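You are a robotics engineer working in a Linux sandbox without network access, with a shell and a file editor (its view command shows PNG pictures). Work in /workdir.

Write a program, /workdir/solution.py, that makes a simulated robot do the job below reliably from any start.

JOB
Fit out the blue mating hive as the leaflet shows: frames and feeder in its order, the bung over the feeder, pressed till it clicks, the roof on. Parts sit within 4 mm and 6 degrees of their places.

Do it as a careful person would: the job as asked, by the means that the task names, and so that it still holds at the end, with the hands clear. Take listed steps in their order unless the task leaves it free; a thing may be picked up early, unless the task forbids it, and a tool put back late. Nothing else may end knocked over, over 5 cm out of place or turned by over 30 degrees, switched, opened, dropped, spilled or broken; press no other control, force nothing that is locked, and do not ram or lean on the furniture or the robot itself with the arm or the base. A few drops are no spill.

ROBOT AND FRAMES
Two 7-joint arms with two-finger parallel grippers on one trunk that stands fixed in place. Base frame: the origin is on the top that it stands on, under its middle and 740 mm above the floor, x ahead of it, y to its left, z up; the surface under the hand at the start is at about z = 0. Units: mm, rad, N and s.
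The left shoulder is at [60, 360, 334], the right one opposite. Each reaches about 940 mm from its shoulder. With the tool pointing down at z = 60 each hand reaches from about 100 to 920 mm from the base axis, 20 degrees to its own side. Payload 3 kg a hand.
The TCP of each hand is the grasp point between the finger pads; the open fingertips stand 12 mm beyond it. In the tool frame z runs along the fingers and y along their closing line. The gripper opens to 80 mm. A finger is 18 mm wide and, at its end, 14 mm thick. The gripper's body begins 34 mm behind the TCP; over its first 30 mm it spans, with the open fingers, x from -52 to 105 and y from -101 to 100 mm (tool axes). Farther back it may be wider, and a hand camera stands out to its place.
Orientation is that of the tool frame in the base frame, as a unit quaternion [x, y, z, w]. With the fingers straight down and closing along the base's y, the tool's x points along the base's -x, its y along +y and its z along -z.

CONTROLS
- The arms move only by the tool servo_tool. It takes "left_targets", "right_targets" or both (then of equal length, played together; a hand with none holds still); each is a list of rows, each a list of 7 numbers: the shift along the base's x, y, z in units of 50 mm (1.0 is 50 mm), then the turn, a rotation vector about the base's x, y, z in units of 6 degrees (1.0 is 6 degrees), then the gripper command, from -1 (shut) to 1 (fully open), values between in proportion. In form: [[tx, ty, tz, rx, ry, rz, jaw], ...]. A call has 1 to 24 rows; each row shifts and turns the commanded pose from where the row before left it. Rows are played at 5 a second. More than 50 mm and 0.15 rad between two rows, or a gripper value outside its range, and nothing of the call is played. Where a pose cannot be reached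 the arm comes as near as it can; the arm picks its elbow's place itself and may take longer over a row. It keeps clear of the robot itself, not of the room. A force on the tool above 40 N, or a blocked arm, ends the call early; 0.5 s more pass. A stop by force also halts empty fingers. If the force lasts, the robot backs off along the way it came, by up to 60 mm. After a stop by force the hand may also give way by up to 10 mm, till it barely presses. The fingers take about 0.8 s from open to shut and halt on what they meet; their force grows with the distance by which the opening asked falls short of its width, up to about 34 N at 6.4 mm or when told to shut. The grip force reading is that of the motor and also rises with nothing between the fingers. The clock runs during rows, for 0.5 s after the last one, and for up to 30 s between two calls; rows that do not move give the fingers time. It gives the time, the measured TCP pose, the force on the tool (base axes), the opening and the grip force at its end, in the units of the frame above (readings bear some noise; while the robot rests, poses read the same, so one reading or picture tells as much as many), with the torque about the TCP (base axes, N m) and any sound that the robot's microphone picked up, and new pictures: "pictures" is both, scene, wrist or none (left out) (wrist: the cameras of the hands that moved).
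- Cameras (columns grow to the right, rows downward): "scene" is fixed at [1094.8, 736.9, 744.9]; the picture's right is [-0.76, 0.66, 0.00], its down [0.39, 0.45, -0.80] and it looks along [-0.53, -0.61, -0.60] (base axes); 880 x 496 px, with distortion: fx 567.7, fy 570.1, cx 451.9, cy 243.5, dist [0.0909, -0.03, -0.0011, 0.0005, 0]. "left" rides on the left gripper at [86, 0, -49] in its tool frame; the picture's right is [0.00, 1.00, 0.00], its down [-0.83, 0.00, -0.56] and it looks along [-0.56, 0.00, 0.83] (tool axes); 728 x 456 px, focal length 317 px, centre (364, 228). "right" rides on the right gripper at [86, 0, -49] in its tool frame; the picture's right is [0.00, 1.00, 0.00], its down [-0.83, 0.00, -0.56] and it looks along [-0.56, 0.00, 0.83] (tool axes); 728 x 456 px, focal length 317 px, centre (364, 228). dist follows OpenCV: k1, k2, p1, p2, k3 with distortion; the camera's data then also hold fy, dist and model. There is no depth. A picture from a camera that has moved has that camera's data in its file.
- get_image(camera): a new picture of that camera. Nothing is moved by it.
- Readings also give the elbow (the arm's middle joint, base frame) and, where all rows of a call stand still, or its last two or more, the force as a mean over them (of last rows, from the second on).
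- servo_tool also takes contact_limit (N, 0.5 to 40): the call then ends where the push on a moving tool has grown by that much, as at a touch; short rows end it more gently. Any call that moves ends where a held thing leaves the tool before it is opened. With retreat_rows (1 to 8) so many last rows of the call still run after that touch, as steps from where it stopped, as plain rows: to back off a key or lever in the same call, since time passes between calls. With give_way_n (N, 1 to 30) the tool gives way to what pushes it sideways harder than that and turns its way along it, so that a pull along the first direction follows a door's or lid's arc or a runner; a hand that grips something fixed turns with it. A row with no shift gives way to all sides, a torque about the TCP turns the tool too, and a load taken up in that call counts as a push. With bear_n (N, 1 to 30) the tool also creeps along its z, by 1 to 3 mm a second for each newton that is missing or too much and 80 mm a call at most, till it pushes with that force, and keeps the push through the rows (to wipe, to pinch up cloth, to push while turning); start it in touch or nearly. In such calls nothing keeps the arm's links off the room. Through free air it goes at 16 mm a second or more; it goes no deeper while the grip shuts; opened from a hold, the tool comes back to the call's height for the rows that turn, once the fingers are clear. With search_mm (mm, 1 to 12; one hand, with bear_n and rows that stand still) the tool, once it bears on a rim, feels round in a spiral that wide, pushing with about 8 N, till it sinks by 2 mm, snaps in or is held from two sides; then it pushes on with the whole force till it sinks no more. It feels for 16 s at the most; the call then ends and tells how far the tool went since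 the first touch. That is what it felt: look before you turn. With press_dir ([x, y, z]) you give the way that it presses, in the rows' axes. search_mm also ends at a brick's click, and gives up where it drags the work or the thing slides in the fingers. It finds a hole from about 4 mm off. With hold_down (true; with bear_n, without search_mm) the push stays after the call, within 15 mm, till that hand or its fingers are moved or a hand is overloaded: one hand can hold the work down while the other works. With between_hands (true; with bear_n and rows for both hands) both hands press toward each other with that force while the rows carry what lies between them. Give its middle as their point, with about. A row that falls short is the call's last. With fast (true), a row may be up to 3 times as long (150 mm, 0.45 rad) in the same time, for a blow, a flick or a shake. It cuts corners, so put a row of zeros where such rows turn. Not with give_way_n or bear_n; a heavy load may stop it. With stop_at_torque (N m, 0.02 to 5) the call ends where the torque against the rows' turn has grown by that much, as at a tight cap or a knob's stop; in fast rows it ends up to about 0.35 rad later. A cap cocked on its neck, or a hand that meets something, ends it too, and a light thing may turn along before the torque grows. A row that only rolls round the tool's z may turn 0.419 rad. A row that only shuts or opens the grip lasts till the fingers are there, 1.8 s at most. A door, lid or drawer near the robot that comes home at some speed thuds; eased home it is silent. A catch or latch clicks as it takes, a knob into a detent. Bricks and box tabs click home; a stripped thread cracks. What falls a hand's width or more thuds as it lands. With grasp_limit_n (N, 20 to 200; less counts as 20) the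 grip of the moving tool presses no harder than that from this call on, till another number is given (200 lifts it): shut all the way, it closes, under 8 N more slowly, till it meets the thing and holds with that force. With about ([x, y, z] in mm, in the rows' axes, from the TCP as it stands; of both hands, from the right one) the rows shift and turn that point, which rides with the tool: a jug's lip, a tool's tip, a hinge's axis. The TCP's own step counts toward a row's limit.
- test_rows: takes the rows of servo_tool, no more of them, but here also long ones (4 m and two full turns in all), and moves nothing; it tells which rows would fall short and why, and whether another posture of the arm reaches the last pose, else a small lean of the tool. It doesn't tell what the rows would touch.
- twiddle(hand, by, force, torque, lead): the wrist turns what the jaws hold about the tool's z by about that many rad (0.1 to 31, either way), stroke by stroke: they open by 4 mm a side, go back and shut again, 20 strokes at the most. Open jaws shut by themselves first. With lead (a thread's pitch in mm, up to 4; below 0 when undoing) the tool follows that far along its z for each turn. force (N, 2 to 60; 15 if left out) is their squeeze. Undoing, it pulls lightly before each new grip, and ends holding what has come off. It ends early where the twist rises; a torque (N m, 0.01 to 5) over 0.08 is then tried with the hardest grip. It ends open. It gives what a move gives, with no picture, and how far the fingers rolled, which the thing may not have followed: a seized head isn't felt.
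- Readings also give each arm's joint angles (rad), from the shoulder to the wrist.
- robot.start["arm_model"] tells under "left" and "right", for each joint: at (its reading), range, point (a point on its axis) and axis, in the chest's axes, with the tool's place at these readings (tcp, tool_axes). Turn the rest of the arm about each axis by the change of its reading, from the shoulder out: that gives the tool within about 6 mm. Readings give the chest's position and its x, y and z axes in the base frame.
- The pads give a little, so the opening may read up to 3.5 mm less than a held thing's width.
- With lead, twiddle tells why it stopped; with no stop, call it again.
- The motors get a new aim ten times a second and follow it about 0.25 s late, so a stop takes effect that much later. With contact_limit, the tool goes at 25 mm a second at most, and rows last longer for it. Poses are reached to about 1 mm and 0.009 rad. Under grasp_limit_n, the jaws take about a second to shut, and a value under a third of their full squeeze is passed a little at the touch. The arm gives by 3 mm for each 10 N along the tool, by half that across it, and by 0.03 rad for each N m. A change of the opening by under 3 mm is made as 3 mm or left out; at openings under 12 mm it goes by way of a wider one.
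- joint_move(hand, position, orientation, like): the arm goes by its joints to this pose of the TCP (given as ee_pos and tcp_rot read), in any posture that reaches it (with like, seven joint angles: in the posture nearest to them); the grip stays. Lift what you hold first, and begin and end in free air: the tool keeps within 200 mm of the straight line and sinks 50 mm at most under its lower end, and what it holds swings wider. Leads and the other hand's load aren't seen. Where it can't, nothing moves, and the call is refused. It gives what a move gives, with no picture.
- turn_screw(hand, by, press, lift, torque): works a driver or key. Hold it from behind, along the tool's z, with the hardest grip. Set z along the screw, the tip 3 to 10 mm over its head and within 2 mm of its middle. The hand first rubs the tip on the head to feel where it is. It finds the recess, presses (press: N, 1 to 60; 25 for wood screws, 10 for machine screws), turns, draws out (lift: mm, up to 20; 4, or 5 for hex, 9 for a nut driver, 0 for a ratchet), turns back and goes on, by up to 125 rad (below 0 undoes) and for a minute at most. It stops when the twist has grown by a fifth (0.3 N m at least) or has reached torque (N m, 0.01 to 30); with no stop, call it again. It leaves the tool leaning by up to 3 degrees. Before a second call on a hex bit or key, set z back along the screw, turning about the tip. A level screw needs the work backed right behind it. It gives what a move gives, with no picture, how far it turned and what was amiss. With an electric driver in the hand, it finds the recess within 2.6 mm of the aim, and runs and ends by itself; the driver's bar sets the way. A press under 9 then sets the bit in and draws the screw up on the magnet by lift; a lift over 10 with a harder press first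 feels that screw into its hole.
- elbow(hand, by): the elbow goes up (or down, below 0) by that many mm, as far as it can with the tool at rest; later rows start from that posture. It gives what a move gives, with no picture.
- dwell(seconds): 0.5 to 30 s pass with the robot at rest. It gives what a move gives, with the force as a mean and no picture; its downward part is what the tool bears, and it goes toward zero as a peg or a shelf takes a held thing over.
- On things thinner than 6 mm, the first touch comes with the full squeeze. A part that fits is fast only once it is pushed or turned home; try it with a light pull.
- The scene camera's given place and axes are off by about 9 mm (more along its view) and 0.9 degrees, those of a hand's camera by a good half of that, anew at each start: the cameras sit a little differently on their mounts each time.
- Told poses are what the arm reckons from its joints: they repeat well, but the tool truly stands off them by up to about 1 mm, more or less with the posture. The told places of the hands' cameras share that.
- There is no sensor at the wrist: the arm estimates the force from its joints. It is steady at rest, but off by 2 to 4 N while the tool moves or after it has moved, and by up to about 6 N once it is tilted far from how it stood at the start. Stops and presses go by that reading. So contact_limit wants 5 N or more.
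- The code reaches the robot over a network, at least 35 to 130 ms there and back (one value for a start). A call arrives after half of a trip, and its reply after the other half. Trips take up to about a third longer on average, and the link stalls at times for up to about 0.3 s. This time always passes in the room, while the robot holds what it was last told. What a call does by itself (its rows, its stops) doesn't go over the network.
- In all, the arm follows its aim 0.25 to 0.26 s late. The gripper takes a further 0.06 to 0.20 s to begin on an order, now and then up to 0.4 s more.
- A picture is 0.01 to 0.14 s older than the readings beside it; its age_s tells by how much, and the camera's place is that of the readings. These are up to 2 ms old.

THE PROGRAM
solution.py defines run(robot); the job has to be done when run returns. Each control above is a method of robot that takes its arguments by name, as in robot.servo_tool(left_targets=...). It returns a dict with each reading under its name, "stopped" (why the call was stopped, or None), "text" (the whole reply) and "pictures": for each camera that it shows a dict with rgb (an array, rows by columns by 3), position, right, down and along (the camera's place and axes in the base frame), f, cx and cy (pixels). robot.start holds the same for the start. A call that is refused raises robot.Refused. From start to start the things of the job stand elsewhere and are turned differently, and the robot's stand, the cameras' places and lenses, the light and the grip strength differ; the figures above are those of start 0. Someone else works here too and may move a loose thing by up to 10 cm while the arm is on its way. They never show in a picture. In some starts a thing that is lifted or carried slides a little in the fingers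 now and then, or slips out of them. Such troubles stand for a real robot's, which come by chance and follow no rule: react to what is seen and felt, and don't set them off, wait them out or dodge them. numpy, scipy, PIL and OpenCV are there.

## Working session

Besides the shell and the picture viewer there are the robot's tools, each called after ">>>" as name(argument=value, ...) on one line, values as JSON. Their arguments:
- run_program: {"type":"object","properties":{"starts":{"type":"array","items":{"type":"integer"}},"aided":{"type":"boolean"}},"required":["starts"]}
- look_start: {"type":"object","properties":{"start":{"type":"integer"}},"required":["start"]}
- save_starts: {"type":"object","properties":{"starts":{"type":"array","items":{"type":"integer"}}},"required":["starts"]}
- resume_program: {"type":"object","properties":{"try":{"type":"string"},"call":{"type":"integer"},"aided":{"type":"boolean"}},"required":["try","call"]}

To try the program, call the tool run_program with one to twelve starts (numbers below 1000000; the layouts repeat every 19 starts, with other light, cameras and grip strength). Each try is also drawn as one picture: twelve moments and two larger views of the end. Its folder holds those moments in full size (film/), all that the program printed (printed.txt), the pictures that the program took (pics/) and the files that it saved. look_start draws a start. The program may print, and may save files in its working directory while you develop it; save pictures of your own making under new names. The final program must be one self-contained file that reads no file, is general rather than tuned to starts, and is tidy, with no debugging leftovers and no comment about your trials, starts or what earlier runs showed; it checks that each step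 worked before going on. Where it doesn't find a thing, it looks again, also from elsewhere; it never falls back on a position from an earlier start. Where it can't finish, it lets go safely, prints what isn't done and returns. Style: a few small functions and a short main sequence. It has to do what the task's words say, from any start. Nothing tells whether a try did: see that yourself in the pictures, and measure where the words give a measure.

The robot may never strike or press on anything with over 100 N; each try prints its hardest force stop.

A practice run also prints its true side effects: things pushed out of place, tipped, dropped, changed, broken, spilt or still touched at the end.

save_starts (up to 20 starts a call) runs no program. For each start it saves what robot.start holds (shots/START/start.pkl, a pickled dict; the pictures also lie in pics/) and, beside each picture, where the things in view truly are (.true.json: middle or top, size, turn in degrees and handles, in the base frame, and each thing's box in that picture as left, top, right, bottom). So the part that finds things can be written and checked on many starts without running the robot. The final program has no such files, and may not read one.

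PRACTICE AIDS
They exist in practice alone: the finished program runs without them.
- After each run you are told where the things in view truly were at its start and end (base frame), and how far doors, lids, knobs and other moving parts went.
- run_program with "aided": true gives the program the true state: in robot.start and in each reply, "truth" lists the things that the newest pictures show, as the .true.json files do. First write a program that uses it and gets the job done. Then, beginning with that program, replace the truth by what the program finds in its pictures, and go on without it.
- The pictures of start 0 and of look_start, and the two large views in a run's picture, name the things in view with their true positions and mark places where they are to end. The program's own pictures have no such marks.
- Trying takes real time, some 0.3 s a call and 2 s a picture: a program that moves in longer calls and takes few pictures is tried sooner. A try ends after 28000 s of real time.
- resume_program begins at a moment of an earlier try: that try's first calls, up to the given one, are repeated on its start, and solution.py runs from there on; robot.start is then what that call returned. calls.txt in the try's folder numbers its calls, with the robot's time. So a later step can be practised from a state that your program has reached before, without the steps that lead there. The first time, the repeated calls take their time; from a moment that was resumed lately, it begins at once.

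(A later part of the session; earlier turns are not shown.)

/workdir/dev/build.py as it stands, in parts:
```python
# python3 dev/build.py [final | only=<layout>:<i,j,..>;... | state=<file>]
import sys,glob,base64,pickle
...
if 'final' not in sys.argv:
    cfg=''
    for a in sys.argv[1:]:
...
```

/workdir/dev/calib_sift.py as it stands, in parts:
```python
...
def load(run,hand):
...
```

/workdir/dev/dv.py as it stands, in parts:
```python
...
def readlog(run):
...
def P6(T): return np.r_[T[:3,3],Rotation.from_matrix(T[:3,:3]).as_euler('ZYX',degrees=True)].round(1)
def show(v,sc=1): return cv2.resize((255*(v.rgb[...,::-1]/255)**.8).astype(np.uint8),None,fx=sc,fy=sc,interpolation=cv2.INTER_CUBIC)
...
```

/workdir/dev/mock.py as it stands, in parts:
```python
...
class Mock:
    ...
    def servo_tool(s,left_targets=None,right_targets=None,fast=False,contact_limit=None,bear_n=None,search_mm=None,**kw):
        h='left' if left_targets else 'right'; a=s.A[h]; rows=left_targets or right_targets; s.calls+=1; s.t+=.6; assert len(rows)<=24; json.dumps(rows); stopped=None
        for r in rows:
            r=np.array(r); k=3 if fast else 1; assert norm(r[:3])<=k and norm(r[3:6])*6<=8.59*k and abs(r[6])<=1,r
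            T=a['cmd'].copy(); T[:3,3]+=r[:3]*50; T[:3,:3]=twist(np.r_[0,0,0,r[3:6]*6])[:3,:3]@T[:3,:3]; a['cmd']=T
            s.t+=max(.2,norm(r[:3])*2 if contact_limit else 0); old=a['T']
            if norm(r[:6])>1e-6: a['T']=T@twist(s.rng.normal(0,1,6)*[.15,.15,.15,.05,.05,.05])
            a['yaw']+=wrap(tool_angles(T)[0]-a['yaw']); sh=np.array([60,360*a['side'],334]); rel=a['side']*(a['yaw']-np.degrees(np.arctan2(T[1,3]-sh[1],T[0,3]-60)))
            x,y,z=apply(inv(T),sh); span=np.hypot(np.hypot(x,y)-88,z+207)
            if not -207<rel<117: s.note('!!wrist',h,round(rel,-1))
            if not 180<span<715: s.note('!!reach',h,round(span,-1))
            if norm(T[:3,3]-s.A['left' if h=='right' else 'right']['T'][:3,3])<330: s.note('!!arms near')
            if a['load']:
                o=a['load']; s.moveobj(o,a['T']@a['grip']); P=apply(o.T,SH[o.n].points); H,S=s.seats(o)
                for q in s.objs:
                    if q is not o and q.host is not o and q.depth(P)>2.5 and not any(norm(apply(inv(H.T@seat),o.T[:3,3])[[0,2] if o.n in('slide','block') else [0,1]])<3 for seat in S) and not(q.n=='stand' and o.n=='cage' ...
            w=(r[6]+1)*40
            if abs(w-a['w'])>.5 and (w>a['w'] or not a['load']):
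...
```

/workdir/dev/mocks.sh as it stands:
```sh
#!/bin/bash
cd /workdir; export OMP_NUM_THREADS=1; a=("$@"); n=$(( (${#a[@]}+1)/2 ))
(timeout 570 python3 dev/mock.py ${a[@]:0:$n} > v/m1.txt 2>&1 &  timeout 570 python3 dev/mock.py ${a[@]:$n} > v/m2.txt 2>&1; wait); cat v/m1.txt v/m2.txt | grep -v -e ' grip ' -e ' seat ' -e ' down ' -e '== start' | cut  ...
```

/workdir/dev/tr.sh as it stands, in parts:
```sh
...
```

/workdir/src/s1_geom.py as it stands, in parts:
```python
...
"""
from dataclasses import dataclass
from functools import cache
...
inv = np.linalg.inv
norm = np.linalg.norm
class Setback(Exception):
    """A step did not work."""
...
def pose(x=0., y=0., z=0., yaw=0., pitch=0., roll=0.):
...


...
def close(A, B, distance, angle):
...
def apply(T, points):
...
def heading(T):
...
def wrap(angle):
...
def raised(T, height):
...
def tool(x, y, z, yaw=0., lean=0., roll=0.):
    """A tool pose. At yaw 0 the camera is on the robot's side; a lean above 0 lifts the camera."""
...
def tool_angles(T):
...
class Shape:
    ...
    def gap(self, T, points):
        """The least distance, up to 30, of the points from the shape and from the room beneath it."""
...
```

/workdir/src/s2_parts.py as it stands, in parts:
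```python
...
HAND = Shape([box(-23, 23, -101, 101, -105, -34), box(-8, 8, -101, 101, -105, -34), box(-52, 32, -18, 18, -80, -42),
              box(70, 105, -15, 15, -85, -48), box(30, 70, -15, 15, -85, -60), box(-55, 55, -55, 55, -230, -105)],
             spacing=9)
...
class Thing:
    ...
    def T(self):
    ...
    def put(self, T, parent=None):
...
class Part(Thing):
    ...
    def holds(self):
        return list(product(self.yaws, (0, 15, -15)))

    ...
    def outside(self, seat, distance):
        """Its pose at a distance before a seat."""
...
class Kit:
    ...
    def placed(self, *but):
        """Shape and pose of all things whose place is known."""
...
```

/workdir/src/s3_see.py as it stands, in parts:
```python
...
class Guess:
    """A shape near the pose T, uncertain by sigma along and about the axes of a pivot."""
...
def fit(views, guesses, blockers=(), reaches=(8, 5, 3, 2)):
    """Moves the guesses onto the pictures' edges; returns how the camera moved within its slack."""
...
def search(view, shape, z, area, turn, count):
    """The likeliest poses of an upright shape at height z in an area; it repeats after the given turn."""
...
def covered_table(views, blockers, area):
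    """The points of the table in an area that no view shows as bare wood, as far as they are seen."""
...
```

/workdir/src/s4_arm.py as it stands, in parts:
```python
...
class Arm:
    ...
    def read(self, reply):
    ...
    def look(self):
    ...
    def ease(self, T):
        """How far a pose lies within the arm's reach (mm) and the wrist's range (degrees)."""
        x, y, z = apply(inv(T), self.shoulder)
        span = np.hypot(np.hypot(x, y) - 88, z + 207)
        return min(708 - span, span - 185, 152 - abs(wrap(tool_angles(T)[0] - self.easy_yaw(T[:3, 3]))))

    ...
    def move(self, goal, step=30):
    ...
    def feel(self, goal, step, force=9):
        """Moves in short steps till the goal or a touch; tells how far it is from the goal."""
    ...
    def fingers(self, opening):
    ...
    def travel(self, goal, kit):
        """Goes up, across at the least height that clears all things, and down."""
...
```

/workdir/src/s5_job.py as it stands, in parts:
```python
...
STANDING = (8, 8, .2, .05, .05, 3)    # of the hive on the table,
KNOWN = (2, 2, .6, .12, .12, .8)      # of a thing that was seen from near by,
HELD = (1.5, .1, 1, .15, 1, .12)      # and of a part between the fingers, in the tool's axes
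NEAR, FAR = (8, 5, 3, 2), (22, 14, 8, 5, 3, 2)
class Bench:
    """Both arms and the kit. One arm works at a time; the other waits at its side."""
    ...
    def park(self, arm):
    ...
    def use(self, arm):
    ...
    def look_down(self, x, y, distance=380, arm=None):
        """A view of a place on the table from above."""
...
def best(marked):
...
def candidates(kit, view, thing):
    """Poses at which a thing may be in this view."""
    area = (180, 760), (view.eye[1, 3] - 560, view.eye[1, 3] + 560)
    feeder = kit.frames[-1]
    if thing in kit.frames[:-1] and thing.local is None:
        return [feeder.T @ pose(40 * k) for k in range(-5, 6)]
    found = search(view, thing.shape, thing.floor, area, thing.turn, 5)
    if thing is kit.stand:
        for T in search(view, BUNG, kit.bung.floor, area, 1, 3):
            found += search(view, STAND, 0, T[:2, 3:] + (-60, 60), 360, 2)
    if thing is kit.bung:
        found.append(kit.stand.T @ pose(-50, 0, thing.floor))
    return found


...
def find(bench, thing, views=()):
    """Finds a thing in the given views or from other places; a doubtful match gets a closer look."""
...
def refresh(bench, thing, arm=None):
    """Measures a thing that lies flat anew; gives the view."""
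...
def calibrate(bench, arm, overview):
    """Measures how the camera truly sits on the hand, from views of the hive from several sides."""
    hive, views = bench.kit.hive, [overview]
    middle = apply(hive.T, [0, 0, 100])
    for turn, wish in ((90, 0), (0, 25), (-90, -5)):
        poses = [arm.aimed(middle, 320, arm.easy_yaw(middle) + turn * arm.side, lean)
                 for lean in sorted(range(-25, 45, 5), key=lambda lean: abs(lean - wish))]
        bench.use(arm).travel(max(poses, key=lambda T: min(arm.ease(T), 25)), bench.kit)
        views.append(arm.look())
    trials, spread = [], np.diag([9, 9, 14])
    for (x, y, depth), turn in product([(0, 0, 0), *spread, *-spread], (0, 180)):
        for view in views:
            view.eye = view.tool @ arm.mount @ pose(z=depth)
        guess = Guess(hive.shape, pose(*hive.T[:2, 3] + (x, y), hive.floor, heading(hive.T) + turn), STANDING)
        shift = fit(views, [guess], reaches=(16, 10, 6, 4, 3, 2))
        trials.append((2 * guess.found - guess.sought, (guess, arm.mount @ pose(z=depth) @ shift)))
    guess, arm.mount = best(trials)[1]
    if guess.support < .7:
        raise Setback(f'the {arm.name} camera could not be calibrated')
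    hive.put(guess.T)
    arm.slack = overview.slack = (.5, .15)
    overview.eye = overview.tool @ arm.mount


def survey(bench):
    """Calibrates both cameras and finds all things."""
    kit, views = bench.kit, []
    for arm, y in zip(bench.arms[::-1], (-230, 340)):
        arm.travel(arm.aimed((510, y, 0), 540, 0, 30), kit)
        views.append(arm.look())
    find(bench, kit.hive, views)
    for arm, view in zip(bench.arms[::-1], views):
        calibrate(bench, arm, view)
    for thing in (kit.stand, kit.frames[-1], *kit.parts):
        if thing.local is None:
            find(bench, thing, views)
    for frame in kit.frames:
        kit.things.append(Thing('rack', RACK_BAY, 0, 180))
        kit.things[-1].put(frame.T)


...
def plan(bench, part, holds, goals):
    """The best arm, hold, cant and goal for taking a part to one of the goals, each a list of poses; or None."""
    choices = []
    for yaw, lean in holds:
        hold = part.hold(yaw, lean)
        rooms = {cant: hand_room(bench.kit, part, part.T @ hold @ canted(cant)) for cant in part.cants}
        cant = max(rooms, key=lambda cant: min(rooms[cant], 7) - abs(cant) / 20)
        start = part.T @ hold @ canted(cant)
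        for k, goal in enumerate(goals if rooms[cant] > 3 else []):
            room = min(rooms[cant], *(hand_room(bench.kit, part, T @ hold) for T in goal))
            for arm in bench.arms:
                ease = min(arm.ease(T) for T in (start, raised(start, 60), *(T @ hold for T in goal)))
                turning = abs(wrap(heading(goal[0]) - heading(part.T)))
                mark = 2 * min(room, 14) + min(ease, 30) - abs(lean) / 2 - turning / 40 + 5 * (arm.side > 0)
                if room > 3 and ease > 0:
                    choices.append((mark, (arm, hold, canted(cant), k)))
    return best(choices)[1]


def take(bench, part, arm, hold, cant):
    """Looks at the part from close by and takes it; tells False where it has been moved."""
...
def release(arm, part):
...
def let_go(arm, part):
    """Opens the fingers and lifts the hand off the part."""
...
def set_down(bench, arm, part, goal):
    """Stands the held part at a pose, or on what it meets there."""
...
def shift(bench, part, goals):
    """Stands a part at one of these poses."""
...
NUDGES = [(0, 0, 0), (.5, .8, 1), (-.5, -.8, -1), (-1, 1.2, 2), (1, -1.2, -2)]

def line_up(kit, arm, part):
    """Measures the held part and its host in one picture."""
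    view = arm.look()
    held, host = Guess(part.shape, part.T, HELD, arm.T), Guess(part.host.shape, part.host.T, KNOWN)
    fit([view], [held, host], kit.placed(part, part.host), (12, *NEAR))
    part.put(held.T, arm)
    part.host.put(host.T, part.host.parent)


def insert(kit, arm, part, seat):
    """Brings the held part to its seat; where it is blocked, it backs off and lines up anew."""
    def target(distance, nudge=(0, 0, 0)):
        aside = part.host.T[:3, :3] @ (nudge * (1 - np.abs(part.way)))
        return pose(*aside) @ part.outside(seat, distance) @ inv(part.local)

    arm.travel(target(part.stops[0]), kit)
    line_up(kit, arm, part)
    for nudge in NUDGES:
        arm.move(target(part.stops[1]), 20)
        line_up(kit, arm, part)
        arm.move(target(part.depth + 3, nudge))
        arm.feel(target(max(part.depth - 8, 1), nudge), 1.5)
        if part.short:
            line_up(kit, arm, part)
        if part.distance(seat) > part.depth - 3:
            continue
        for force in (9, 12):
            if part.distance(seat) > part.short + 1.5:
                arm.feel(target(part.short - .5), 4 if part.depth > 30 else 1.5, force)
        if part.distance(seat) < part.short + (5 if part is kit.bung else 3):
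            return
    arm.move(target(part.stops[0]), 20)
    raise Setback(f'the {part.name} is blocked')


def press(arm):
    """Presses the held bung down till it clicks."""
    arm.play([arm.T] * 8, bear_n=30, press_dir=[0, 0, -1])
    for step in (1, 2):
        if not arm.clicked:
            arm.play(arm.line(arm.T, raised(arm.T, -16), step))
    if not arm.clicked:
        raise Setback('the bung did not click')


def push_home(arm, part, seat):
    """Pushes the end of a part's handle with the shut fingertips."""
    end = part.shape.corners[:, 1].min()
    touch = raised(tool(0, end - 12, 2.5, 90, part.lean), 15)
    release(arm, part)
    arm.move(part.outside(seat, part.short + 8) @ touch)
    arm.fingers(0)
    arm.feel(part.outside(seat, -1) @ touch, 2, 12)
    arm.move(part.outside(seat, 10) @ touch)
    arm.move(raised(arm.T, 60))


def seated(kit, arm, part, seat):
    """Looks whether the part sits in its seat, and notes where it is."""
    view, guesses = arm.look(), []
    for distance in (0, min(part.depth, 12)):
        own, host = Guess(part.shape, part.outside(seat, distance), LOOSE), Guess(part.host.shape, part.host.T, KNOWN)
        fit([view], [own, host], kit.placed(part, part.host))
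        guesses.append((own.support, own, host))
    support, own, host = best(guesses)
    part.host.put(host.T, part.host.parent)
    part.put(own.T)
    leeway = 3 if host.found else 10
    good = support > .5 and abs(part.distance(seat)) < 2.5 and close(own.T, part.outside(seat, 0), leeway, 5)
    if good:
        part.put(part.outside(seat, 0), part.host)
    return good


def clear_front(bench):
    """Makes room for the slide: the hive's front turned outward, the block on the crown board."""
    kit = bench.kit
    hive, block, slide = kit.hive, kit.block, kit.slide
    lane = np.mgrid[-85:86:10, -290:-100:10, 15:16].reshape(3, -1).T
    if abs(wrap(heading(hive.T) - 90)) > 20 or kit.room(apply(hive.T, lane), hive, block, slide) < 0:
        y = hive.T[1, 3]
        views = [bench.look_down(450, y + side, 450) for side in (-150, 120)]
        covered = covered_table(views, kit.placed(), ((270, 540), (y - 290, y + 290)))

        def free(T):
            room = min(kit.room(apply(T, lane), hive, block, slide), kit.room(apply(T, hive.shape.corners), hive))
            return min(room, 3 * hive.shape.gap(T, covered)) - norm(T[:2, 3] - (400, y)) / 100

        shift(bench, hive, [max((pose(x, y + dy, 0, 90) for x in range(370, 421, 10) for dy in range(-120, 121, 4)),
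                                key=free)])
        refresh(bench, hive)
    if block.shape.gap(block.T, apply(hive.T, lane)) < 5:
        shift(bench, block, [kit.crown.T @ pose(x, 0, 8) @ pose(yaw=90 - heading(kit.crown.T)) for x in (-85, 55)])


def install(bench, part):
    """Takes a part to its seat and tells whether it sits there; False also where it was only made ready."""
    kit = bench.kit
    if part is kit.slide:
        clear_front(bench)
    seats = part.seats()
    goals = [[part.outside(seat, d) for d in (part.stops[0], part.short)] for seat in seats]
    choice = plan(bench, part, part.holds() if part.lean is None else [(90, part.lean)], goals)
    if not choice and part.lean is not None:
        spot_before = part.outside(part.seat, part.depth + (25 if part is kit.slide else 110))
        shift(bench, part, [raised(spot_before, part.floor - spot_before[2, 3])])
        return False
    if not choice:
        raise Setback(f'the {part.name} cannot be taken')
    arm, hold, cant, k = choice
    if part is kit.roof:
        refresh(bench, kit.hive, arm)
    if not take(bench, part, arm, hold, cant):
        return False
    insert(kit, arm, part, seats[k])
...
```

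```bash
cd /workdir; export OMP_NUM_THREADS=1; python3 - <<'E'
p='src/s2_parts.py'; s=open(p).read()
s=s.replace("return list(product(self.yaws, (0, 15, -15)))","return list(product(self.yaws, (0, 15, -15, 28)))")
open(p,'w').write(s)
p='src/s5_job.py'; s=open(p).read()
def rep(a,b):
    global s
    assert a in s,a
    s=s.replace(a,b)
def between(a,b,new):
    global s
    i=s.index(a); j=s.index(b,i) if b else len(s); s=s[:i]+new+s[j:]
rep("""    found = search(view, thing.shape, thing.floor, area, thing.turn, 5)
""","""    errors = (0, -12, 12) if view.slack[0] > 1 else (0,)
    found = [T for z in errors for T in search(view, thing.shape, thing.floor + z, area, thing.turn, 5)]
""")
between("    trials, spread = [], np.diag","def survey",'''
    def trial(offset, turn):
        mount = arm.mount @ pose(z=offset[2])
        for view in views:
            view.eye = view.tool @ mount
        guess = Guess(hive.shape, pose(*hive.T[:2, 3] + offset[:2], hive.floor, heading(hive.T) + turn), STANDING)
        mount = mount @ fit(views, [guess], reaches=(16, 10, 6, 4, 3, 2))
        return 2 * guess.found - guess.sought, (guess, mount)

    spread = np.diag([9, 9, 14])
    for offsets in ([(0, 0, 0)], [*spread, *-spread], [*spread, *-spread]):
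        guess, arm.mount = best(trial(offset, turn) for offset in offsets for turn in (0, 180))[1]
        hive.put(guess.T)
        if guess.support > .85:
            break
    if guess.support < .7:
        raise Setback(f'the {arm.name} camera could not be calibrated')
    overview.eye = overview.tool @ arm.mount
    arm.slack = overview.slack = (.5, .15)


''')
rep("if room > 3 and ease > 0:","if room > -4 and ease > 0:")
between("def line_up","def press",'''def line_up(kit, arm, part):
    """Measures the held part and its host in one picture; tells whether both were seen."""
    view, trials = arm.look(), []
    for looser, reaches in ((1, (12, *NEAR)), (4, FAR)):
        held = Guess(part.shape, part.T, np.multiply(HELD, looser), arm.T)
        host = Guess(part.host.shape, part.host.T, np.multiply(KNOWN, looser))
        fit([view], [held, host], kit.placed(part, part.host), reaches)
        trials.append((held.support + host.support - looser / 50, (held, host)))
    held, host = best(trials)[1]
    seen = held.support > .3 and (host.support > .45 or host.sought < 30)
    if seen:
        part.put(held.T, arm)
        part.host.put(host.T, part.host.parent)
    return seen


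def insert(kit, arm, part, seat):
    """Brings the held part to its seat; where it is blocked, it backs off and lines up anew."""
    def target(distance, nudge=(0, 0, 0)):
        aside = part.host.T[:3, :3] @ (nudge * (1 - np.abs(part.way)))
        return pose(*aside) @ part.outside(seat, distance) @ inv(part.local)

    arm.travel(target(part.stops[0]), kit)
    for nudge in NUDGES if line_up(kit, arm, part) else []:
        arm.move(target(part.stops[1]), 20)
        if not line_up(kit, arm, part):
            break
        arm.move(target(part.depth + 3, nudge))
        arm.feel(target(max(part.depth - 8, 1), nudge), 1.5)
        if part.short:
            line_up(kit, arm, part)
        if part.distance(seat) > part.depth - 3:
            continue
        for force in (9, 12):
            if part.distance(seat) > part.short + 1.5:
                arm.feel(target(part.short - .5), 4 if part.depth > 30 else 1.5, force)
        if part.distance(seat) < part.short + (5 if part is kit.bung else 3):
            return
    arm.move(target(part.stops[0]), 20)
    raise Setback(f'the {part.name} does not find its seat')


''')
between("def push_home","def seated",'''def push_home(bench, part, arm=None):
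    """Pushes the end of a part's handle with the shut fingertips."""
    touch = raised(tool(0, part.shape.corners[:, 1].min() - 12, 2.5, 90, part.lean), 15)
    start = part.outside(part.seat, part.distance(part.seat) + 8) @ touch
    if arm:
        release(arm, part)
        arm.move(start)
    else:
        arm = bench.use(max(bench.arms, key=lambda arm: arm.ease(start)))
        arm.travel(start, bench.kit)
    arm.fingers(0)
    arm.feel(part.outside(part.seat, -1) @ touch, 2, 12)
    arm.move(pose(*part.host.T[:3, :3] @ part.way * 10) @ arm.T)
    arm.move(raised(arm.T, 60))
    return seated(bench.kit, arm, part, part.seat)


''')
between("def clear_front",None,'''def clear_front(bench):
    """Makes room for the slide: the hive's front turned outward, the block on the crown board."""
    kit = bench.kit
    hive, block, slide, crown = kit.hive, kit.block, kit.slide, kit.crown
    lane = np.mgrid[-85:86:10, -290:-100:10, 15:16].reshape(3, -1).T
    needed = np.vstack([lane, apply(block.seat @ pose(y=-block.short) @ block.hold(90, block.lean), HAND.points)])
    if abs(wrap(heading(hive.T) - 90)) > 20 or kit.room(apply(hive.T, needed), hive, block, slide) < -4:
        y = hive.T[1, 3]
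        views = [bench.look_down(450, y + side, 450) for side in (-150, 120)]
        covered = covered_table(views, kit.placed(), ((270, 540), (y - 290, y + 290)))
        hand = apply(slide.T @ slide.hold(90, 0), HAND.points)

        def free(T):
            room = min(kit.room(apply(T, needed), hive, block, slide) + 8, 3 * hive.shape.gap(T, covered),
                       kit.room(apply(T, hive.shape.corners), hive), hive.shape.gap(T, hand))
            return room - norm(T[:2, 3] - (400, y)) / 100

        places = (pose(x, y + dy, 0, 90) for x in range(360, 421, 5) for dy in range(-120, 121, 4))
        shift(bench, hive, [max(places, key=free)])
        refresh(bench, hive)
    if block.shape.gap(block.T, apply(hive.T, lane)) < 5:
        refresh(bench, crown)
        shift(bench, block, [crown.T @ pose(x, 0, 8, 90 - heading(crown.T)) for x in (-85, 55)])


def install(bench, part):
    """Takes a part to its seat and tells whether it sits there; False also where it was only made ready."""
    kit, seats = bench.kit, part.seats()
    if part.short:
        distance = part.distance(part.seat)
        if distance < part.depth - 3 and close(part.T, part.outside(part.seat, distance), 5, 8):
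            return push_home(bench, part)
    if part is kit.slide:
        clear_front(bench)
    goals = [[part.outside(seat, d) for d in (part.stops[0], part.short)] for seat in seats]
    choice = plan(bench, part, [(90, part.lean)] if part.short else part.holds(), goals)
    if not choice and part.short:
        ready = part.outside(part.seat, part.depth + (25 if part is kit.slide else 110))
        shift(bench, part, [raised(ready, part.floor - ready[2, 3])])
        return False
    if not choice:
        raise Setback(f'the {part.name} cannot be taken')
    arm, hold, cant, k = choice
    if part is kit.roof:
        refresh(bench, kit.hive, arm)
    if not take(bench, part, arm, hold, cant):
        return False
    insert(kit, arm, part, seats[k])
    if part.short:
        return push_home(bench, part, arm)
    if part is kit.bung:
        press(arm)
    let_go(arm, part)
    return seated(kit, arm, part, seats[k])


def put_back(bench):
    """Stands what the hands hold where it was taken from."""
    for arm in bench.arms:
        if arm.load:
            set_down(bench, arm, arm.load, arm.load.home)


def attempt(bench, part):
    """Installs a part; after a setback it looks for the hive and the part again and starts anew."""
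    lost = False
    for _ in range(6):
        try:
            if lost:
                put_back(bench)
                refresh(bench, bench.kit.hive)
                find(bench, part)
            lost = False
            if install(bench, part):
                return
        except Setback as trouble:
            print(f'Trying again, as {trouble}.')
            lost = True
    raise Setback(f'the {part.name} would not go into its place')


def run(robot):
    bench = Bench(robot)
    to_do = list(bench.kit.parts)
    try:
        survey(bench)
        while to_do:
            attempt(bench, to_do[0])
            to_do.pop(0)
    except (Setback, robot.Refused) as trouble:
        print(f'Stopped, as {trouble}. Not fitted:', ', '.join(part.name for part in to_do))
    with suppress(Setback, robot.Refused):
        put_back(bench)
        for arm in bench.arms:
            bench.park(arm)
''')
open(p,'w').write(s)
p='src/s1_geom.py'; s=open(p).read()
s=s.replace("from dataclasses import","from contextlib import suppress\nfrom dataclasses import")
open(p,'w').write(s)
E
(python3 v/t5.py 34 53 37 56  > v/m1.txt 2>&1 & python3 v/t5.py 4 6 5 > v/m2.txt 2>&1; wait); cat v/m1.txt v/m2.txt | grep -v 'arms near' | cut -c1-200; dev/mocks.sh 4 5 12 15 18 0 1 3 6 7 8 9
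```

```text
34 t 58 pics 14 [np.float64(0.2), np.float64(0.1)]
53 t 61 pics 15 [np.float64(0.6), np.float64(0.2)]
37 t 32 pics 8 [np.float64(0.4), np.float64(0.2)] queen cage~cage [-3. -1. -3. -0. -0.  0.]
56 t 39 pics 9 [np.float64(0.3), np.float64(0.1)] queen cage~cage [ 1. -1. -3. -0. -0. -1.]
4 t 32 pics 8 [np.float64(0.1), np.float64(0.3)] crown board~crown [-2.  1. -2.  0.  0.  0.]
6 t 32 pics 8 [np.float64(0.1), np.float64(0.1)] queen cage~cage [-2. -1. -3. -0. -0.  2.]
5 t 32 pics 8 [np.float64(0.2), np.float64(0.2)] queen cage~cage [-3. -0. -3.  0. -0. -1.]
Trying again, as the crown board cannot be taken.
Trying again, as the crown board cannot be taken.
Trying again, as the crown board cannot be taken.
Trying again, as the crown board cannot be taken.
Trying again, as the crown board cannot be taken.
Trying again, as the crown board cannot be taken.
Stopped, as the crown board would not go into its place. Not fitted: crown board, queen cage, bung, roof
END 4 sim 287 calls 138 pics 55 real 20 seated 8 warn 0
END 5 sim 393 calls 191 pics 66 real 27 seated 12 warn 0
END 12 sim 353 calls 177 pics 63 real 23 seated 12 warn 0
   MOCK t=16 !!arms near
END 15 sim 416 calls 200 pics 67 real 27 seated 12 warn 1
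END 18 sim 402 calls 192 pics 66 real 28 seated 12 warn 0
END 0 sim 373 calls 174 pics 61 real 25 seated 12 warn 0
END 1 sim 362 calls 178 pics 62 real 23 seated 12 warn 0
END 3 sim 338 calls 167 pics 61 real 24 seated 12 warn 0
END 6 sim 361 calls 177 pics 62 real 24 seated 12 warn 0
END 7 sim 334 calls 167 pics 61 real 24 seated 12 warn 0
END 8 sim 356 calls 176 pics 62 real 29 seated 12 warn 0
END 9 sim 339 calls 168 pics 61 real 26 seated 12 warn 0
```

```bash
cd /workdir; export OMP_NUM_THREADS=1; python3 v/t21.py 4 | grep -v -e ' seat ' -e ' grip ' | tail -12 | cut -c1-200;  dev/mocks.sh 2 10 11 13 14 16 17
```

```text
    90 -28 start (9, 'crown board') [-13, -390] [-13, -386] goal [((30, 'brown frame'), [22, -74]), ((6, 'hive body'), [23, -51])]
   MOCK t=105 down block [583. 298.   9.] 88 drop -1.1
NOPLAN crown board [546.6 569.   10.  -87.   -0.   -0. ] goal [374.2 235.4 250.   88.1   0.1  -0. ]
    90 0 start (-4, 'rack') [125, -242] [125, -238] goal [((30, 'brown frame'), [34, 82]), ((19, 'brown frame'), [34, 82])]
    90 15 start (-2, 'rack') [125, -270] [125, -267] goal [((30, 'brown frame'), [34, 82]), ((19, 'brown frame'), [12, 82])]
    90 -15 start (-8, 'rack') [125, -217] [125, -212] goal [((30, 'brown frame'), [34, 63]), ((19, 'brown frame'), [34, 79])]
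    90 28 start (17, 'rack') [125, -298] [125, -294] goal [((30, 'brown frame'), [-2, 82]), ((19, 'brown frame'), [-23, 82])]
    -90 0 start (28, 'rack') [-1, -242] [-1, -238] goal [((30, 'brown frame'), [90, 42]), ((19, 'brown frame'), [63, 42])]
    -90 15 start (12, 'rack') [-1, -217] [-1, -212] goal [((30, 'brown frame'), [90, 42]), ((19, 'brown frame'), [90, 42])]
    -90 -15 start (30, 'brown frame') [-1, -270] [-1, -267] goal [((30, 'brown frame'), [44, 42]), ((19, 'brown frame'), [12, 42])]
    -90 28 start (-7, 'rack') [-1, -202] [-1, -195] goal [((30, 'brown frame'), [90, 41]), ((19, 'brown frame'), [90, 42])]
Stopped, as the crown board cannot be taken. Not fitted: crown board, queen cage, bung, roof
END 2 sim 370 calls 179 pics 62 real 33 seated 12 warn 0
END 10 sim 357 calls 177 pics 62 real 35 seated 12 warn 0
Stopped, as the bung is not to be seen. Not fitted: floor slide, entrance block, yellow frame, brown frame, brown frame, yellow fr
END 11 sim 73 calls 24 pics 16 real 15 seated 0 warn 0
END 13 sim 384 calls 187 pics 63 real 35 seated 12 warn 0
END 14 sim 353 calls 176 pics 62 real 34 seated 12 warn 0
END 16 sim 371 calls 180 pics 62 real 35 seated 12 warn 0
END 17 sim 375 calls 181 pics 64 real 38 seated 12 warn 0
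```

```bash
cd /workdir; export OMP_NUM_THREADS=1; cat > v/t25.py <<'E'
exec(open('dev/dv.py').read())
R=[]
for d in glob.glob('runs/*/log.pkl'):
    for name,args,r in readlog(d.split('/')[1]):
        if 'left_ee_pos' not in r: continue
        for h,side in (('left',1),('right',-1)):
            T=pose(*r[h+'_ee_pos']); T[:3,:3]=Rotation.from_quat(r[h+'_tcp_rot']).as_matrix(); a=tool_angles(T)
            b=np.degrees(np.arctan2(T[1,3]-360*side,T[0,3]-60)); rel=wrap(a[0]-(b-45*side)); j=np.degrees(r[h+'_joint angles'])
            if abs(rel)>105: R.append((h[0],round(rel),round(j[6]),round(a[1]),*(T[:3,3]/20).round()*20,round(j[2]),round(j[4])))
for r in sorted(set(R))[::3]: print(*r)
print(pickle.load(open('shots/0/start.pkl','rb'))['arm_model']['left'])
E
python3 v/t25.py | cut -c1-900; cat > v/t26.py <<'E'
import sys
src=open('/workdir/dev/mock.py').read().split("if __name__")[0]; exec(src)
_spot=spot
def spot(kit,views,thing):
    m,T=_spot(kit,views,thing); print(thing.name,len(views),round(m,2),P6(T)[:4] if T is not None else None); 
    if thing is kit.bung and views: cv2.imwrite('v/a.png',show(views[0]))
    return m,T
m=Mock(int(sys.argv[1])); b=Bench(m)
try: survey(b)
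except Setback as e: print(e)
print(P6(m.by['stand'].T),P6(m.by['bung'].T))
E
python3 v/t26.py 11
```

```text
l -114 -139 -19 680.0 120.0 60.0 55 -43
l -113 -164 1 400.0 220.0 220.0 16 9
l -113 -162 1 400.0 220.0 180.0 16 7
l -113 -141 -15 480.0 -200.0 60.0 51 -42
l -113 -138 -20 660.0 120.0 60.0 54 -42
l -113 -138 -19 660.0 120.0 60.0 54 -43
l -112 -134 -19 620.0 120.0 60.0 56 -43
l -108 -129 -19 540.0 120.0 120.0 65 -40
l -108 -127 -19 540.0 120.0 60.0 60 -45
l 108 59 0 400.0 340.0 200.0 9 6
l 109 59 1 400.0 340.0 180.0 10 6
l 119 88 0 480.0 -40.0 80.0 22 -21
r -109 39 15 340.0 240.0 300.0 116 50
{'at': [-0.10332, -0.15603, 0.0014, 2.28987, 0.00035, 1.0074, -0.10175], 'range': [[-2.86234, 2.86234], [-1.72788, 1.72788], [-2.86234, 2.86234], [0.10472, 3.03687], [-2.86234, 2.86234], [-0.57596, 3.12414], [-3.64774, 2.07694]], 'point': [[60.0, 360.0, 0.0], [60.0, 360.0, 0.0], [11.2, 354.9, 312.2], [92.3, 363.2, 325.0], [459.1, 400.8, 189.8], [459.1, 400.8, 189.8], [546.6, 409.8, 82.8]], 'axis': [[0.0, 0.0, -1.0], [-0.1032, 0.9947, 0.0], [0.1545, 0.016, -0.9879], [-0.1018, 0.9948, 0.0002], [-0.8412, -0.0862, 0.5339], [-0.102, 0.9948, 0.0], [-0.0003, 0.0, 1.0]], 'slides': [False, False, False, False, False, False, False], 'tcp': [546.7, 409.8, -17.2], 'tool_axes': [[-1.0, -0.0003, -0.0003], [-0.0003, 1.0, 0.0], [0.0003, 0.0, -1.0]]}
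hive body 2 0.9 [392.    8.6   0.3  90.9]
stand 2 0.71 [ 532.1 -241.2   -0.3 -179.2]
stand 1 0.73 [ 526.4 -240.9    0.4 -178.8]
frame feeder 2 0.91 [401.9 378.  116.1  74.9]
floor slide 2 0.95 [615.5 -96.6  10.2   1.1]
entrance block 2 0.9 [612.   88.7   9.8  91.2]
yellow frame 2 0.96 [390.8 339.1 116.   74.9]
brown frame 2 0.89 [412.  416.8 116.4  75. ]
brown frame 2 0.63 [371.  262.3 116.4  74.9]
brown frame 1 0.95 [370.8 262.2 116.   75. ]
yellow frame 2 0.96 [381.  300.4 116.1  75.1]
yellow frame 2 0.87 [421.9 454.8 116.2  74.9]
crown board 2 0.95 [570.8 312.8   9.9  75. ]
queen cage 2 0.96 [ 643.9 -215.2   10.9  105.4]
bung 2 0.29 [449.8 413.4  20.9   0. ]
bung 1 0.14 [332.4 483.5  20.5  -0. ]
bung 1 0.34 [308.6 240.3  21.    0.1]
bung 1 0.04 [ 575.  -241.9   21.4 -178.9]
bung 1 0.22 [460.7 438.3  21.   -0.2]
bung 1 0.26 [435.9 194.6  20.9   0. ]
bung 1 0.08 [ 578.3 -240.2   21.6 -178.6]
the bung is not to be seen
[ 523.  -241.1    0.     1.     0.     0. ] [ 473. -242.   21.   91.    0.    0.]
```

```bash
cd /workdir; export OMP_NUM_THREADS=1; python3 - <<'E'
p='src/s4_arm.py'; s=open(p).read()
s=s.replace("152 - abs(wrap(","160 - abs(wrap(")
open(p,'w').write(s)
p='src/s5_job.py'; s=open(p).read()
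a="""    if thing is kit.bung:
        found.append"""
assert a in s
s=s.replace(a,"""    if thing in (kit.stand, kit.crown):
        found += [T @ pose(yaw=180) for T in found]
"""+a)
open(p,'w').write(s)
E
sed -i 's/if not -207<rel<117/if not -209<rel<119/' dev/mock.py; dev/mocks.sh 4 11 15 30; python3 v/t11.py; python3 dev/build.py
```

```text
END 4 sim 360 calls 177 pics 62 real 36 seated 12 warn 0
   MOCK t=53 !!load hits block crown
   MOCK t=117 !!load hits block crown
END 11 sim 372 calls 180 pics 63 real 36 seated 12 warn 2
   MOCK t=16 !!arms near
END 15 sim 396 calls 191 pics 66 real 40 seated 12 warn 1
END 30 sim 371 calls 180 pics 63 real 36 seated 12 warn 0
 5 hive 0.94(0)/0.60 stand 0.85(2)/0.55 green 0.92(0)/0.81 slide 0.93(0)/0.81 block 0.89(0)/0.43 crown 0.90(0)/0.80 cage 0.82(0)/0.57 bung 0.75(1)/0.52 roof 0.89(0)/0.59
15 hive 0.92(0)/0.59 stand 0.84(0)/0.55 green 0.89(0)/0.45 slide 0.98(0)/0.89 block 0.77(0)/0.59 crown 0.80(0)/0.66 cage 0.86(0)/0.65 bung 0.79(0)/0.43 roof 0.93(0)/0.37
 2 hive 0.90(0)/0.52 stand 0.85(0)/0.66 green 0.94(0)/0.74 slide 0.89(0)/0.73 block 0.94(0)/0.63 crown 0.94(0)/0.76 cage 0.85(0)/0.58 bung 0.52(5)/0.42 roof 0.89(0)/0.59
10 hive 0.88(0)/0.47 stand 0.89(5)/0.61 green 0.93(0)/0.62 slide 0.93(0)/0.78 block 0.94(0)/0.46 crown 0.78(0)/0.67 cage 0.88(0)/0.46 bung 0.76(0)/0.55 roof 0.87(0)/0.60
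13 hive 0.91(0)/0.52 stand 0.89(6)/0.62 green 0.00(9)/0.81 slide 0.92(0)/0.78 block 0.94(0)/0.51 crown 0.92(0)/0.73 cage 0.92(0)/0.45 bung 0.73(1)/0.56 roof 0.95(0)/0.51
 9 hive 0.89(0)/0.51 stand 0.90(7)/0.64 green 0.89(0)/0.63 slide 0.94(0)/0.78 block 0.86(0)/0.54 crown 0.81(0)/0.70 cage 0.89(0)/0.51 bung 0.78(1)/0.48 roof 0.94(0)/0.66
 0 hive 0.86(0)/0.48 stand 0.80(0)/0.65 green 0.90(0)/0.48 slide 0.95(0)/0.59 block 0.78(0)/0.00 crown 0.95(0)/0.76 cage 0.52(1)/0.62 bung 0.80(5)/0.51 roof 0.77(0)/0.61
 1 hive 0.95(0)/0.56 stand 0.86(6)/0.62 green 0.90(0)/0.35 slide 0.97(0)/0.79 block 0.86(0)/0.71 crown 0.95(0)/0.83 cage 0.85(0)/0.51 bung 0.85(0)/0.46 roof 0.95(0)/0.49
 6 hive 0.96(0)/0.61 stand 0.82(7)/0.61 green 0.92(0)/0.47 slide 0.91(0)/0.70 block 0.88(0)/0.54 crown 0.90(0)/0.81 cage 0.86(0)/0.58 bung 0.81(0)/0.50 roof 0.96(0)/0.77
 9 hive 0.86(0)/0.52 stand 0.88(5)/0.61 green 0.90(0)/0.45 slide 0.95(0)/0.73 block 0.95(0)/0.59 crown 0.95(0)/0.78 cage 0.83(0)/0.56 bung 0.71(1)/0.00 roof 0.97(0)/0.69
1133 lines
```

```bash
cd /workdir; export OMP_NUM_THREADS=1; sed -i 's/for x in (-85, 55)\]/for x in (-85, 75)]/' src/s5_job.py; dev/mocks.sh 11 12; python3 dev/build.py 'only=*:0,1'
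```

```text
END 11 sim 370 calls 180 pics 63 real 38 seated 12 warn 0
END 12 sim 358 calls 177 pics 63 real 36 seated 12 warn 0
1134 lines
```

>>> run_program(starts=[5,12,0,18], aided=true)

```text
start 5: the program ran to its end; ended at 203 s after 106 calls; force stops 0; side effects: none; picture: runs/008_start5/film.png
truly, at the start (base frame, mm): hive body middle [307.0, 277.0, 79.0], turned 179.0 degrees; floor slide middle [580.0, 168.0, 21.0], turned -10.0 degrees; entrance block middle [647.0, 302.0, 20.0], turned -157.0 degrees; yellow wax frame middle [401.0, 504.0, 69.0], turned 90.0 degrees; brown comb frame middle [400.0, 424.0, 69.0], turned 90.0 degrees; brown comb frame middle [401.0, 584.0, 69.0], turned 90.0 degrees; yellow wax frame middle [402.0, 624.0, 69.0], turned 90.0 degrees; yellow wax frame middle [401.0, 464.0, 69.0], turned 90.0 degrees; frame feeder middle [401.0, 544.0, 69.0], turned 90.0 degrees; crown board middle [603.0, 520.0, 24.0], turned 96.0 degrees; queen cage middle [568.0, -49.0, 50.0], turned 93.0 degrees; hive roof middle [526.0, -203.0, 49.0], turned -177.0 degrees; cork bung middle [478.0, -54.0, 32.0], turned 93.0 degrees; right hive board middle [491.0, 523.0, 54.0], turned 90.0 degrees; front hive board middle [588.0, 213.0, 5.0], turned 80.0 degrees; left hive board middle [523.0, -159.0, 33.0], turned 93.0 degrees
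truly, at the end (base frame, mm): hive body middle [383.0, 252.0, 79.0], turned 90.0 degrees; floor slide middle [410.0, 252.0, 31.0], turned 90.0 degrees; entrance block middle [458.0, 322.0, 54.0], turned 90.0 degrees; yellow wax frame middle [401.0, 504.0, 69.0], turned 90.0 degrees; brown comb frame middle [400.0, 424.0, 69.0], turned 90.0 degrees; brown comb frame middle [401.0, 584.0, 69.0], turned 90.0 degrees; yellow wax frame middle [402.0, 624.0, 69.0], turned 90.0 degrees; yellow wax frame middle [401.0, 464.0, 69.0], turned 90.0 degrees; frame feeder middle [401.0, 544.0, 69.0], turned 90.0 degrees; crown board middle [603.0, 520.0, 24.0], turned 96.0 degrees; queen cage middle [568.0, -49.0, 50.0], turned 93.0 degrees; hive roof middle [526.0, -203.0, 49.0], turned -177.0 degrees; cork bung middle [478.0, -54.0, 32.0], turned 93.0 degrees; right hive board middle [491.0, 523.0, 54.0], turned 90.0 degrees; new carrot seed tin middle [230.0, 930.0, 141.0], turned 106.0 degrees
0@173 1@198

start 12: the program ran to its end; ended at 96 s after 45 calls; force stops 0; side effects: none; picture: runs/008_start12/film.png
truly, at the start (base frame, mm): hive body middle [404.0, 231.0, 79.0], turned 89.0 degrees; floor slide middle [600.0, 156.0, 21.0], turned 0.0 degrees; entrance block middle [605.0, 300.0, 20.0], turned 90.0 degrees; yellow wax frame middle [444.0, 504.0, 69.0], turned 90.0 degrees; brown comb frame middle [444.0, 424.0, 69.0], turned 90.0 degrees; brown comb frame middle [444.0, 584.0, 69.0], turned 90.0 degrees; yellow wax frame middle [444.0, 624.0, 69.0], turned 90.0 degrees; yellow wax frame middle [444.0, 464.0, 69.0], turned 90.0 degrees; frame feeder middle [444.0, 544.0, 69.0], turned 90.0 degrees; crown board middle [624.0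, 523.0, 24.0], turned 90.0 degrees; queen cage middle [662.0, 17.0, 46.0], turned -134.0 degrees; hive roof middle [567.0, -197.0, 49.0], turned 94.0 degrees; cork bung middle [496.0, -2.0, 32.0], turned 88.0 degrees; left hive board middle [532.0, -111.0, 33.0], turned 88.0 degrees; front hive board middle [600.0, 202.0, 5.0], turned 90.0 degrees; hive leaflet middle [215.0, -85.0, 133.0], turned 89.0 degrees
truly, at the end (base frame, mm): hive body middle [404.0, 231.0, 79.0], turned 89.0 degrees; floor slide middle [600.0, 156.0, 21.0], turned 0.0 degrees; entrance block middle [605.0, 300.0, 20.0], turned 90.0 degrees; yellow wax frame middle [444.0, 504.0, 69.0], turned 90.0 degrees; brown comb frame middle [444.0, 424.0, 69.0], turned 90.0 degrees; brown comb frame middle [444.0, 584.0, 69.0], turned 90.0 degrees; yellow wax frame middle [444.0, 624.0, 69.0], turned 90.0 degrees; yellow wax frame middle [444.0, 464.0, 69.0], turned 90.0 degrees; frame feeder middle [444.0, 544.0, 69.0], turned 90.0 degrees; crown board middle [624.0, 523.0, 24.0], turned 90.0 degrees; queen cage middle [662.0, 17.0, 46.0], turned -134.0 degrees; hive roof middle [567.0, -197.0, 49.0], turned 94.0 degrees; cork bung middle [496.0, -2.0, 32.0], turned 88.0 degrees; new carrot seed tin middle [230.0, 930.0, 141.0], turned 106.0 degrees
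Stopped, as the bung is not to be seen. Not fitted: floor slide, entrance block, yellow frame, brown frame, brown frame, yellow frame, yellow frame, frame feeder, crown board, queen cage, bung, roof

start 0: the program ran to its end; ended at 229 s after 99 calls; force stops 0; side effects: none; picture: runs/008_start0/film.png
truly, at the start (base frame, mm): hive body middle [410.0, -4.0, 79.0], turned 90.0 degrees; floor slide middle [612.0, -42.0, 21.0], turned -97.0 degrees; entrance block middle [620.0, 115.0, 20.0], turned 1.0 degrees; yellow wax frame middle [431.0, 294.0, 69.0], turned 98.0 degrees; brown comb frame middle [441.0, 215.0, 69.0], turned 98.0 degrees; brown comb frame middle [420.0, 374.0, 69.0], turned 98.0 degrees; yellow wax frame middle [414.0, 413.0, 69.0], turned 98.0 degrees; yellow wax frame middle [436.0, 255.0, 69.0], turned 98.0 degrees; frame feeder middle [425.0, 334.0, 69.0], turned 98.0 degrees; crown board middle [601.0, 441.0, 24.0], turned 90.0 degrees; queen cage middle [628.0, -197.0, 46.0], turned -175.0 degrees; hive roof middle [536.0, -438.0, 49.0], turned -76.0 degrees; cork bung middle [488.0, -191.0, 32.0], turned 90.0 degrees; right hive board middle [517.0, 326.0, 54.0], turned 98.0 degrees; front hive board middle [600.0, 2.0, 5.0], turned 90.0 degrees; stone dish middle [420.0, 750.0, 146.0], turned 166.0 degrees
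truly, at the end (base frame, mm): hive body middle [406.0, -4.0, 79.0], turned 91.0 degrees; floor slide middle [433.0, -4.0, 31.0], turned 91.0 degrees; entrance block middle [620.0, 115.0, 20.0], turned 1.0 degrees; yellow wax frame middle [431.0, 294.0, 69.0], turned 98.0 degrees; brown comb frame middle [441.0, 215.0, 69.0], turned 98.0 degrees; brown comb frame middle [420.0, 374.0, 69.0], turned 98.0 degrees; yellow wax frame middle [414.0, 413.0, 69.0], turned 98.0 degrees; yellow wax frame middle [436.0, 255.0, 69.0], turned 98.0 degrees; frame feeder middle [425.0, 334.0, 69.0], turned 98.0 degrees; crown board middle [601.0, 441.0, 24.0], turned 90.0 degrees; queen cage middle [628.0, -197.0, 46.0], turned -175.0 degrees; hive roof middle [536.0, -438.0, 49.0], turned -76.0 degrees; cork bung middle [488.0, -191.0, 32.0], turned 90.0 degrees; new carrot seed tin middle [230.0, 730.0, 141.0], turned 106.0 degrees; stone dish middle [420.0, 750.0, 146.0], turned 166.0 degrees
0@121 1@225 Stopped, as the entrance block would not go into its place. Not fitted: entrance block, yellow frame, brown frame, brown frame, yellow frame, yellow frame, frame feeder, crown board, queen cage, bung, roof

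start 18: the program ran to its end; ended at 252 s after 128 calls; force stops 0; side effects: none; picture: runs/008_start18/film.png
truly, at the start (base frame, mm): hive body middle [331.0, 277.0, 79.0], turned 169.0 degrees; floor slide middle [616.0, 138.0, 21.0], turned -83.0 degrees; entrance block middle [556.0, 279.0, 20.0], turned -107.0 degrees; yellow wax frame middle [413.0, 535.0, 69.0], turned 101.0 degrees; brown comb frame middle [429.0, 456.0, 69.0], turned 101.0 degrees; brown comb frame middle [397.0, 613.0, 69.0], turned 101.0 degrees; yellow wax frame middle [389.0, 652.0, 69.0], turned 101.0 degrees; yellow wax frame middle [421.0, 496.0, 69.0], turned 101.0 degrees; frame feeder middle [405.0, 574.0, 69.0], turned 101.0 degrees; crown board middle [585.0, 590.0, 24.0], turned 101.0 degrees; queen cage middle [549.0, -37.0, 50.0], turned 92.0 degrees; hive roof middle [564.0, -202.0, 49.0], turned 176.0 degrees; cork bung middle [459.0, -40.0, 32.0], turned 92.0 degrees; right hive board middle [497.0, 572.0, 54.0], turned 101.0 degrees; front hive board middle [593.0, 178.0, 5.0], turned 91.0 degrees; left hive board middle [504.0, -147.0, 33.0], turned 92.0 degrees
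truly, at the end (base frame, mm): hive body middle [404.0, 277.0, 79.0], turned 90.0 degrees; floor slide middle [431.0, 277.0, 31.0], turned 90.0 degrees; entrance block middle [537.0, 428.0, 18.0], turned 87.0 degrees; yellow wax frame middle [413.0, 535.0, 69.0], turned 101.0 degrees; brown comb frame middle [429.0, 456.0, 69.0], turned 101.0 degrees; brown comb frame middle [397.0, 613.0, 69.0], turned 101.0 degrees; yellow wax frame middle [389.0, 652.0, 69.0], turned 101.0 degrees; yellow wax frame middle [421.0, 496.0, 69.0], turned 101.0 degrees; frame feeder middle [405.0, 574.0, 69.0], turned 101.0 degrees; crown board middle [585.0, 600.0, 24.0], turned 102.0 degrees; queen cage middle [549.0, -37.0, 50.0], turned 92.0 degrees; hive roof middle [564.0, -202.0, 49.0], turned 176.0 degrees; cork bung middle [459.0, -40.0, 32.0], turned 92.0 degrees; right hive board middle [497.0, 572.0, 54.0], turned 101.0 degrees; new carrot seed tin middle [230.0, 930.0, 141.0], turned 106.0 degrees
0@176 Trying again, as the entrance block slipped out.
Trying again, as the entrance block cannot be taken.
Trying again, as the entrance block cannot be taken.
Trying again, as the entrance block cannot be taken.
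Trying again, as the entrance block cannot be taken.
1@248 Stopped, as the entrance block would not go into its place. Not fitted: entrance block, yellow frame, brown frame, brown frame, yellow frame, yellow frame, frame feeder, crown board, queen cage, bung, roof
```

```bash
cd /workdir; W=170 dev/tr.sh 008_start18 88 122
```

```text
#88 take>find><genexpr>>look_down PIC left
#89 t191 take>travel l22 fast [625.7 507.5 88.7 -179.8 -28.2 0.3] F [1.6 -1 -0.6] w 32.1 
#90 take PIC left
 put take entrance block [601.2 507.6 15 88.8 -0.4 0.4] mark 0.57
#91 t192 take>move l2 [621.7 507 67.2 179.1 -28.5 -0.5] F [1.8 -0.2 -0.5] w 32.1 
#92 t195 take>feel l8 cl9 [622.6 507.2 33 179 -28.5 -0.6] F [0.1 -1.2 3.6] w 32.1 
#93 t196 take>fingers l1 [622.8 507 33 179 -28.2 -0.6] F [0.9 -0.6 2.8] w 11.6 
 put take entrance block [601.2 507.6 15 88.7 -0.5 0.4] mark 0.57
#94 t197 take l3 [622.5 506.3 55.6 179 -28.2 -0.6] F [0.8 -0.5 0.6] w 11.6 
#95 t199 insert>travel l9 [544.8 349.8 80.1 179.4 -28 -0.6] F [1.7 0.2 0.1] w 0 {'stopped': 'r6 the held thing left the tool'}
#96 t204 refresh>look_down>travel l24 fast [415 279.2 328.4 0.1 30 0] F [2.5 -0.9 -0.5] w 79.7 
#97 refresh>look_down PIC left
 put refresh hive body [394.4 277 0 89.7 0 0] mark 0.96
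#98 t207 find><genexpr>>look_down>travel l8 fast [547.7 353.7 288.4 0.1 30 -0.1] F [0.6 -0.6 0.9] w 79.7 
#99 find><genexpr>>look_down PIC left
#100 t210 find>look_down>travel l7 fast [567.9 431 268.7 0 30.1 0] F [1.3 -0.3 0.6] w 79.7 
#101 find>look_down PIC left
#102 t213 find><genexpr>>look_down>travel l10 fast [557.5 153.6 378.3 -0.1 29.7 0.2] F [1.6 -1 0.7] w 79.7 
#103 find><genexpr>>look_down PIC left
#104 t216 refresh>look_down>travel l8 fast [415.6 281 328.4 -0.2 30.1 0.1] F [1.4 -0.5 0.3] w 79.7 
#105 refresh>look_down PIC left
 put refresh hive body [394.4 276.8 0 89.7 0 0] mark 0.96
#106 t219 find><genexpr>>look_down>travel l9 fast [568.3 429.1 287.8 0.3 30.1 0] F [1.6 -1 0.3] w 79.7 
#107 find><genexpr>>look_down PIC left
#108 t222 find>look_down>travel l6 fast [567.9 431 269.2 -0.1 30.1 0.1] F [1.3 -0.4 1.3] w 79.7 
#109 find>look_down PIC left
#110 t225 find><genexpr>>look_down>travel l10 fast [557.8 153.9 378.2 -0.2 30 -0.2] F [2.1 -1.1 -0.4] w 79.7 
#111 find><genexpr>>look_down PIC left
#112 t228 refresh>look_down>travel l8 fast [415.5 280.7 328.1 0.1 29.7 0] F [1.9 -1.4 -0.1] w 79.7 
#113 refresh>look_down PIC left
 put refresh hive body [394.3 276.8 0 89.8 0 0] mark 0.96
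#114 t230 find><genexpr>>look_down>travel l9 fast [567.8 430.6 287.9 -0.1 30.3 -0.3] F [1.7 -2.1 -0.4] w 79.7 
#115 find><genexpr>>look_down PIC left
#116 t233 find>look_down>travel l6 fast [568 430.7 269.1 0.3 30 0.3] F [1.4 -0.4 0.7] w 79.7 
#117 find>look_down PIC left
#118 t236 find><genexpr>>look_down>travel l10 fast [557.9 153.6 378.6 -0.5 29.8 -0.3] F [1.4 0 -0.2] w 79.7 
#119 find><genexpr>>look_down PIC left
#120 t239 refresh>look_down>travel l8 fast [416.3 280.3 328.1 0 29.9 -0.1] F [1.4 -0.5 0.1] w 79.7 
#121 refresh>look_down PIC left
 put refresh hive body [394.5 276.9 0 89.8 0 0] mark 0.96
#122 t242 find><genexpr>>look_down>travel l9 fast [567.3 431.3 288.4 0.3 30 0.3] F [1 -1.8 0.8] w 79.7 
```

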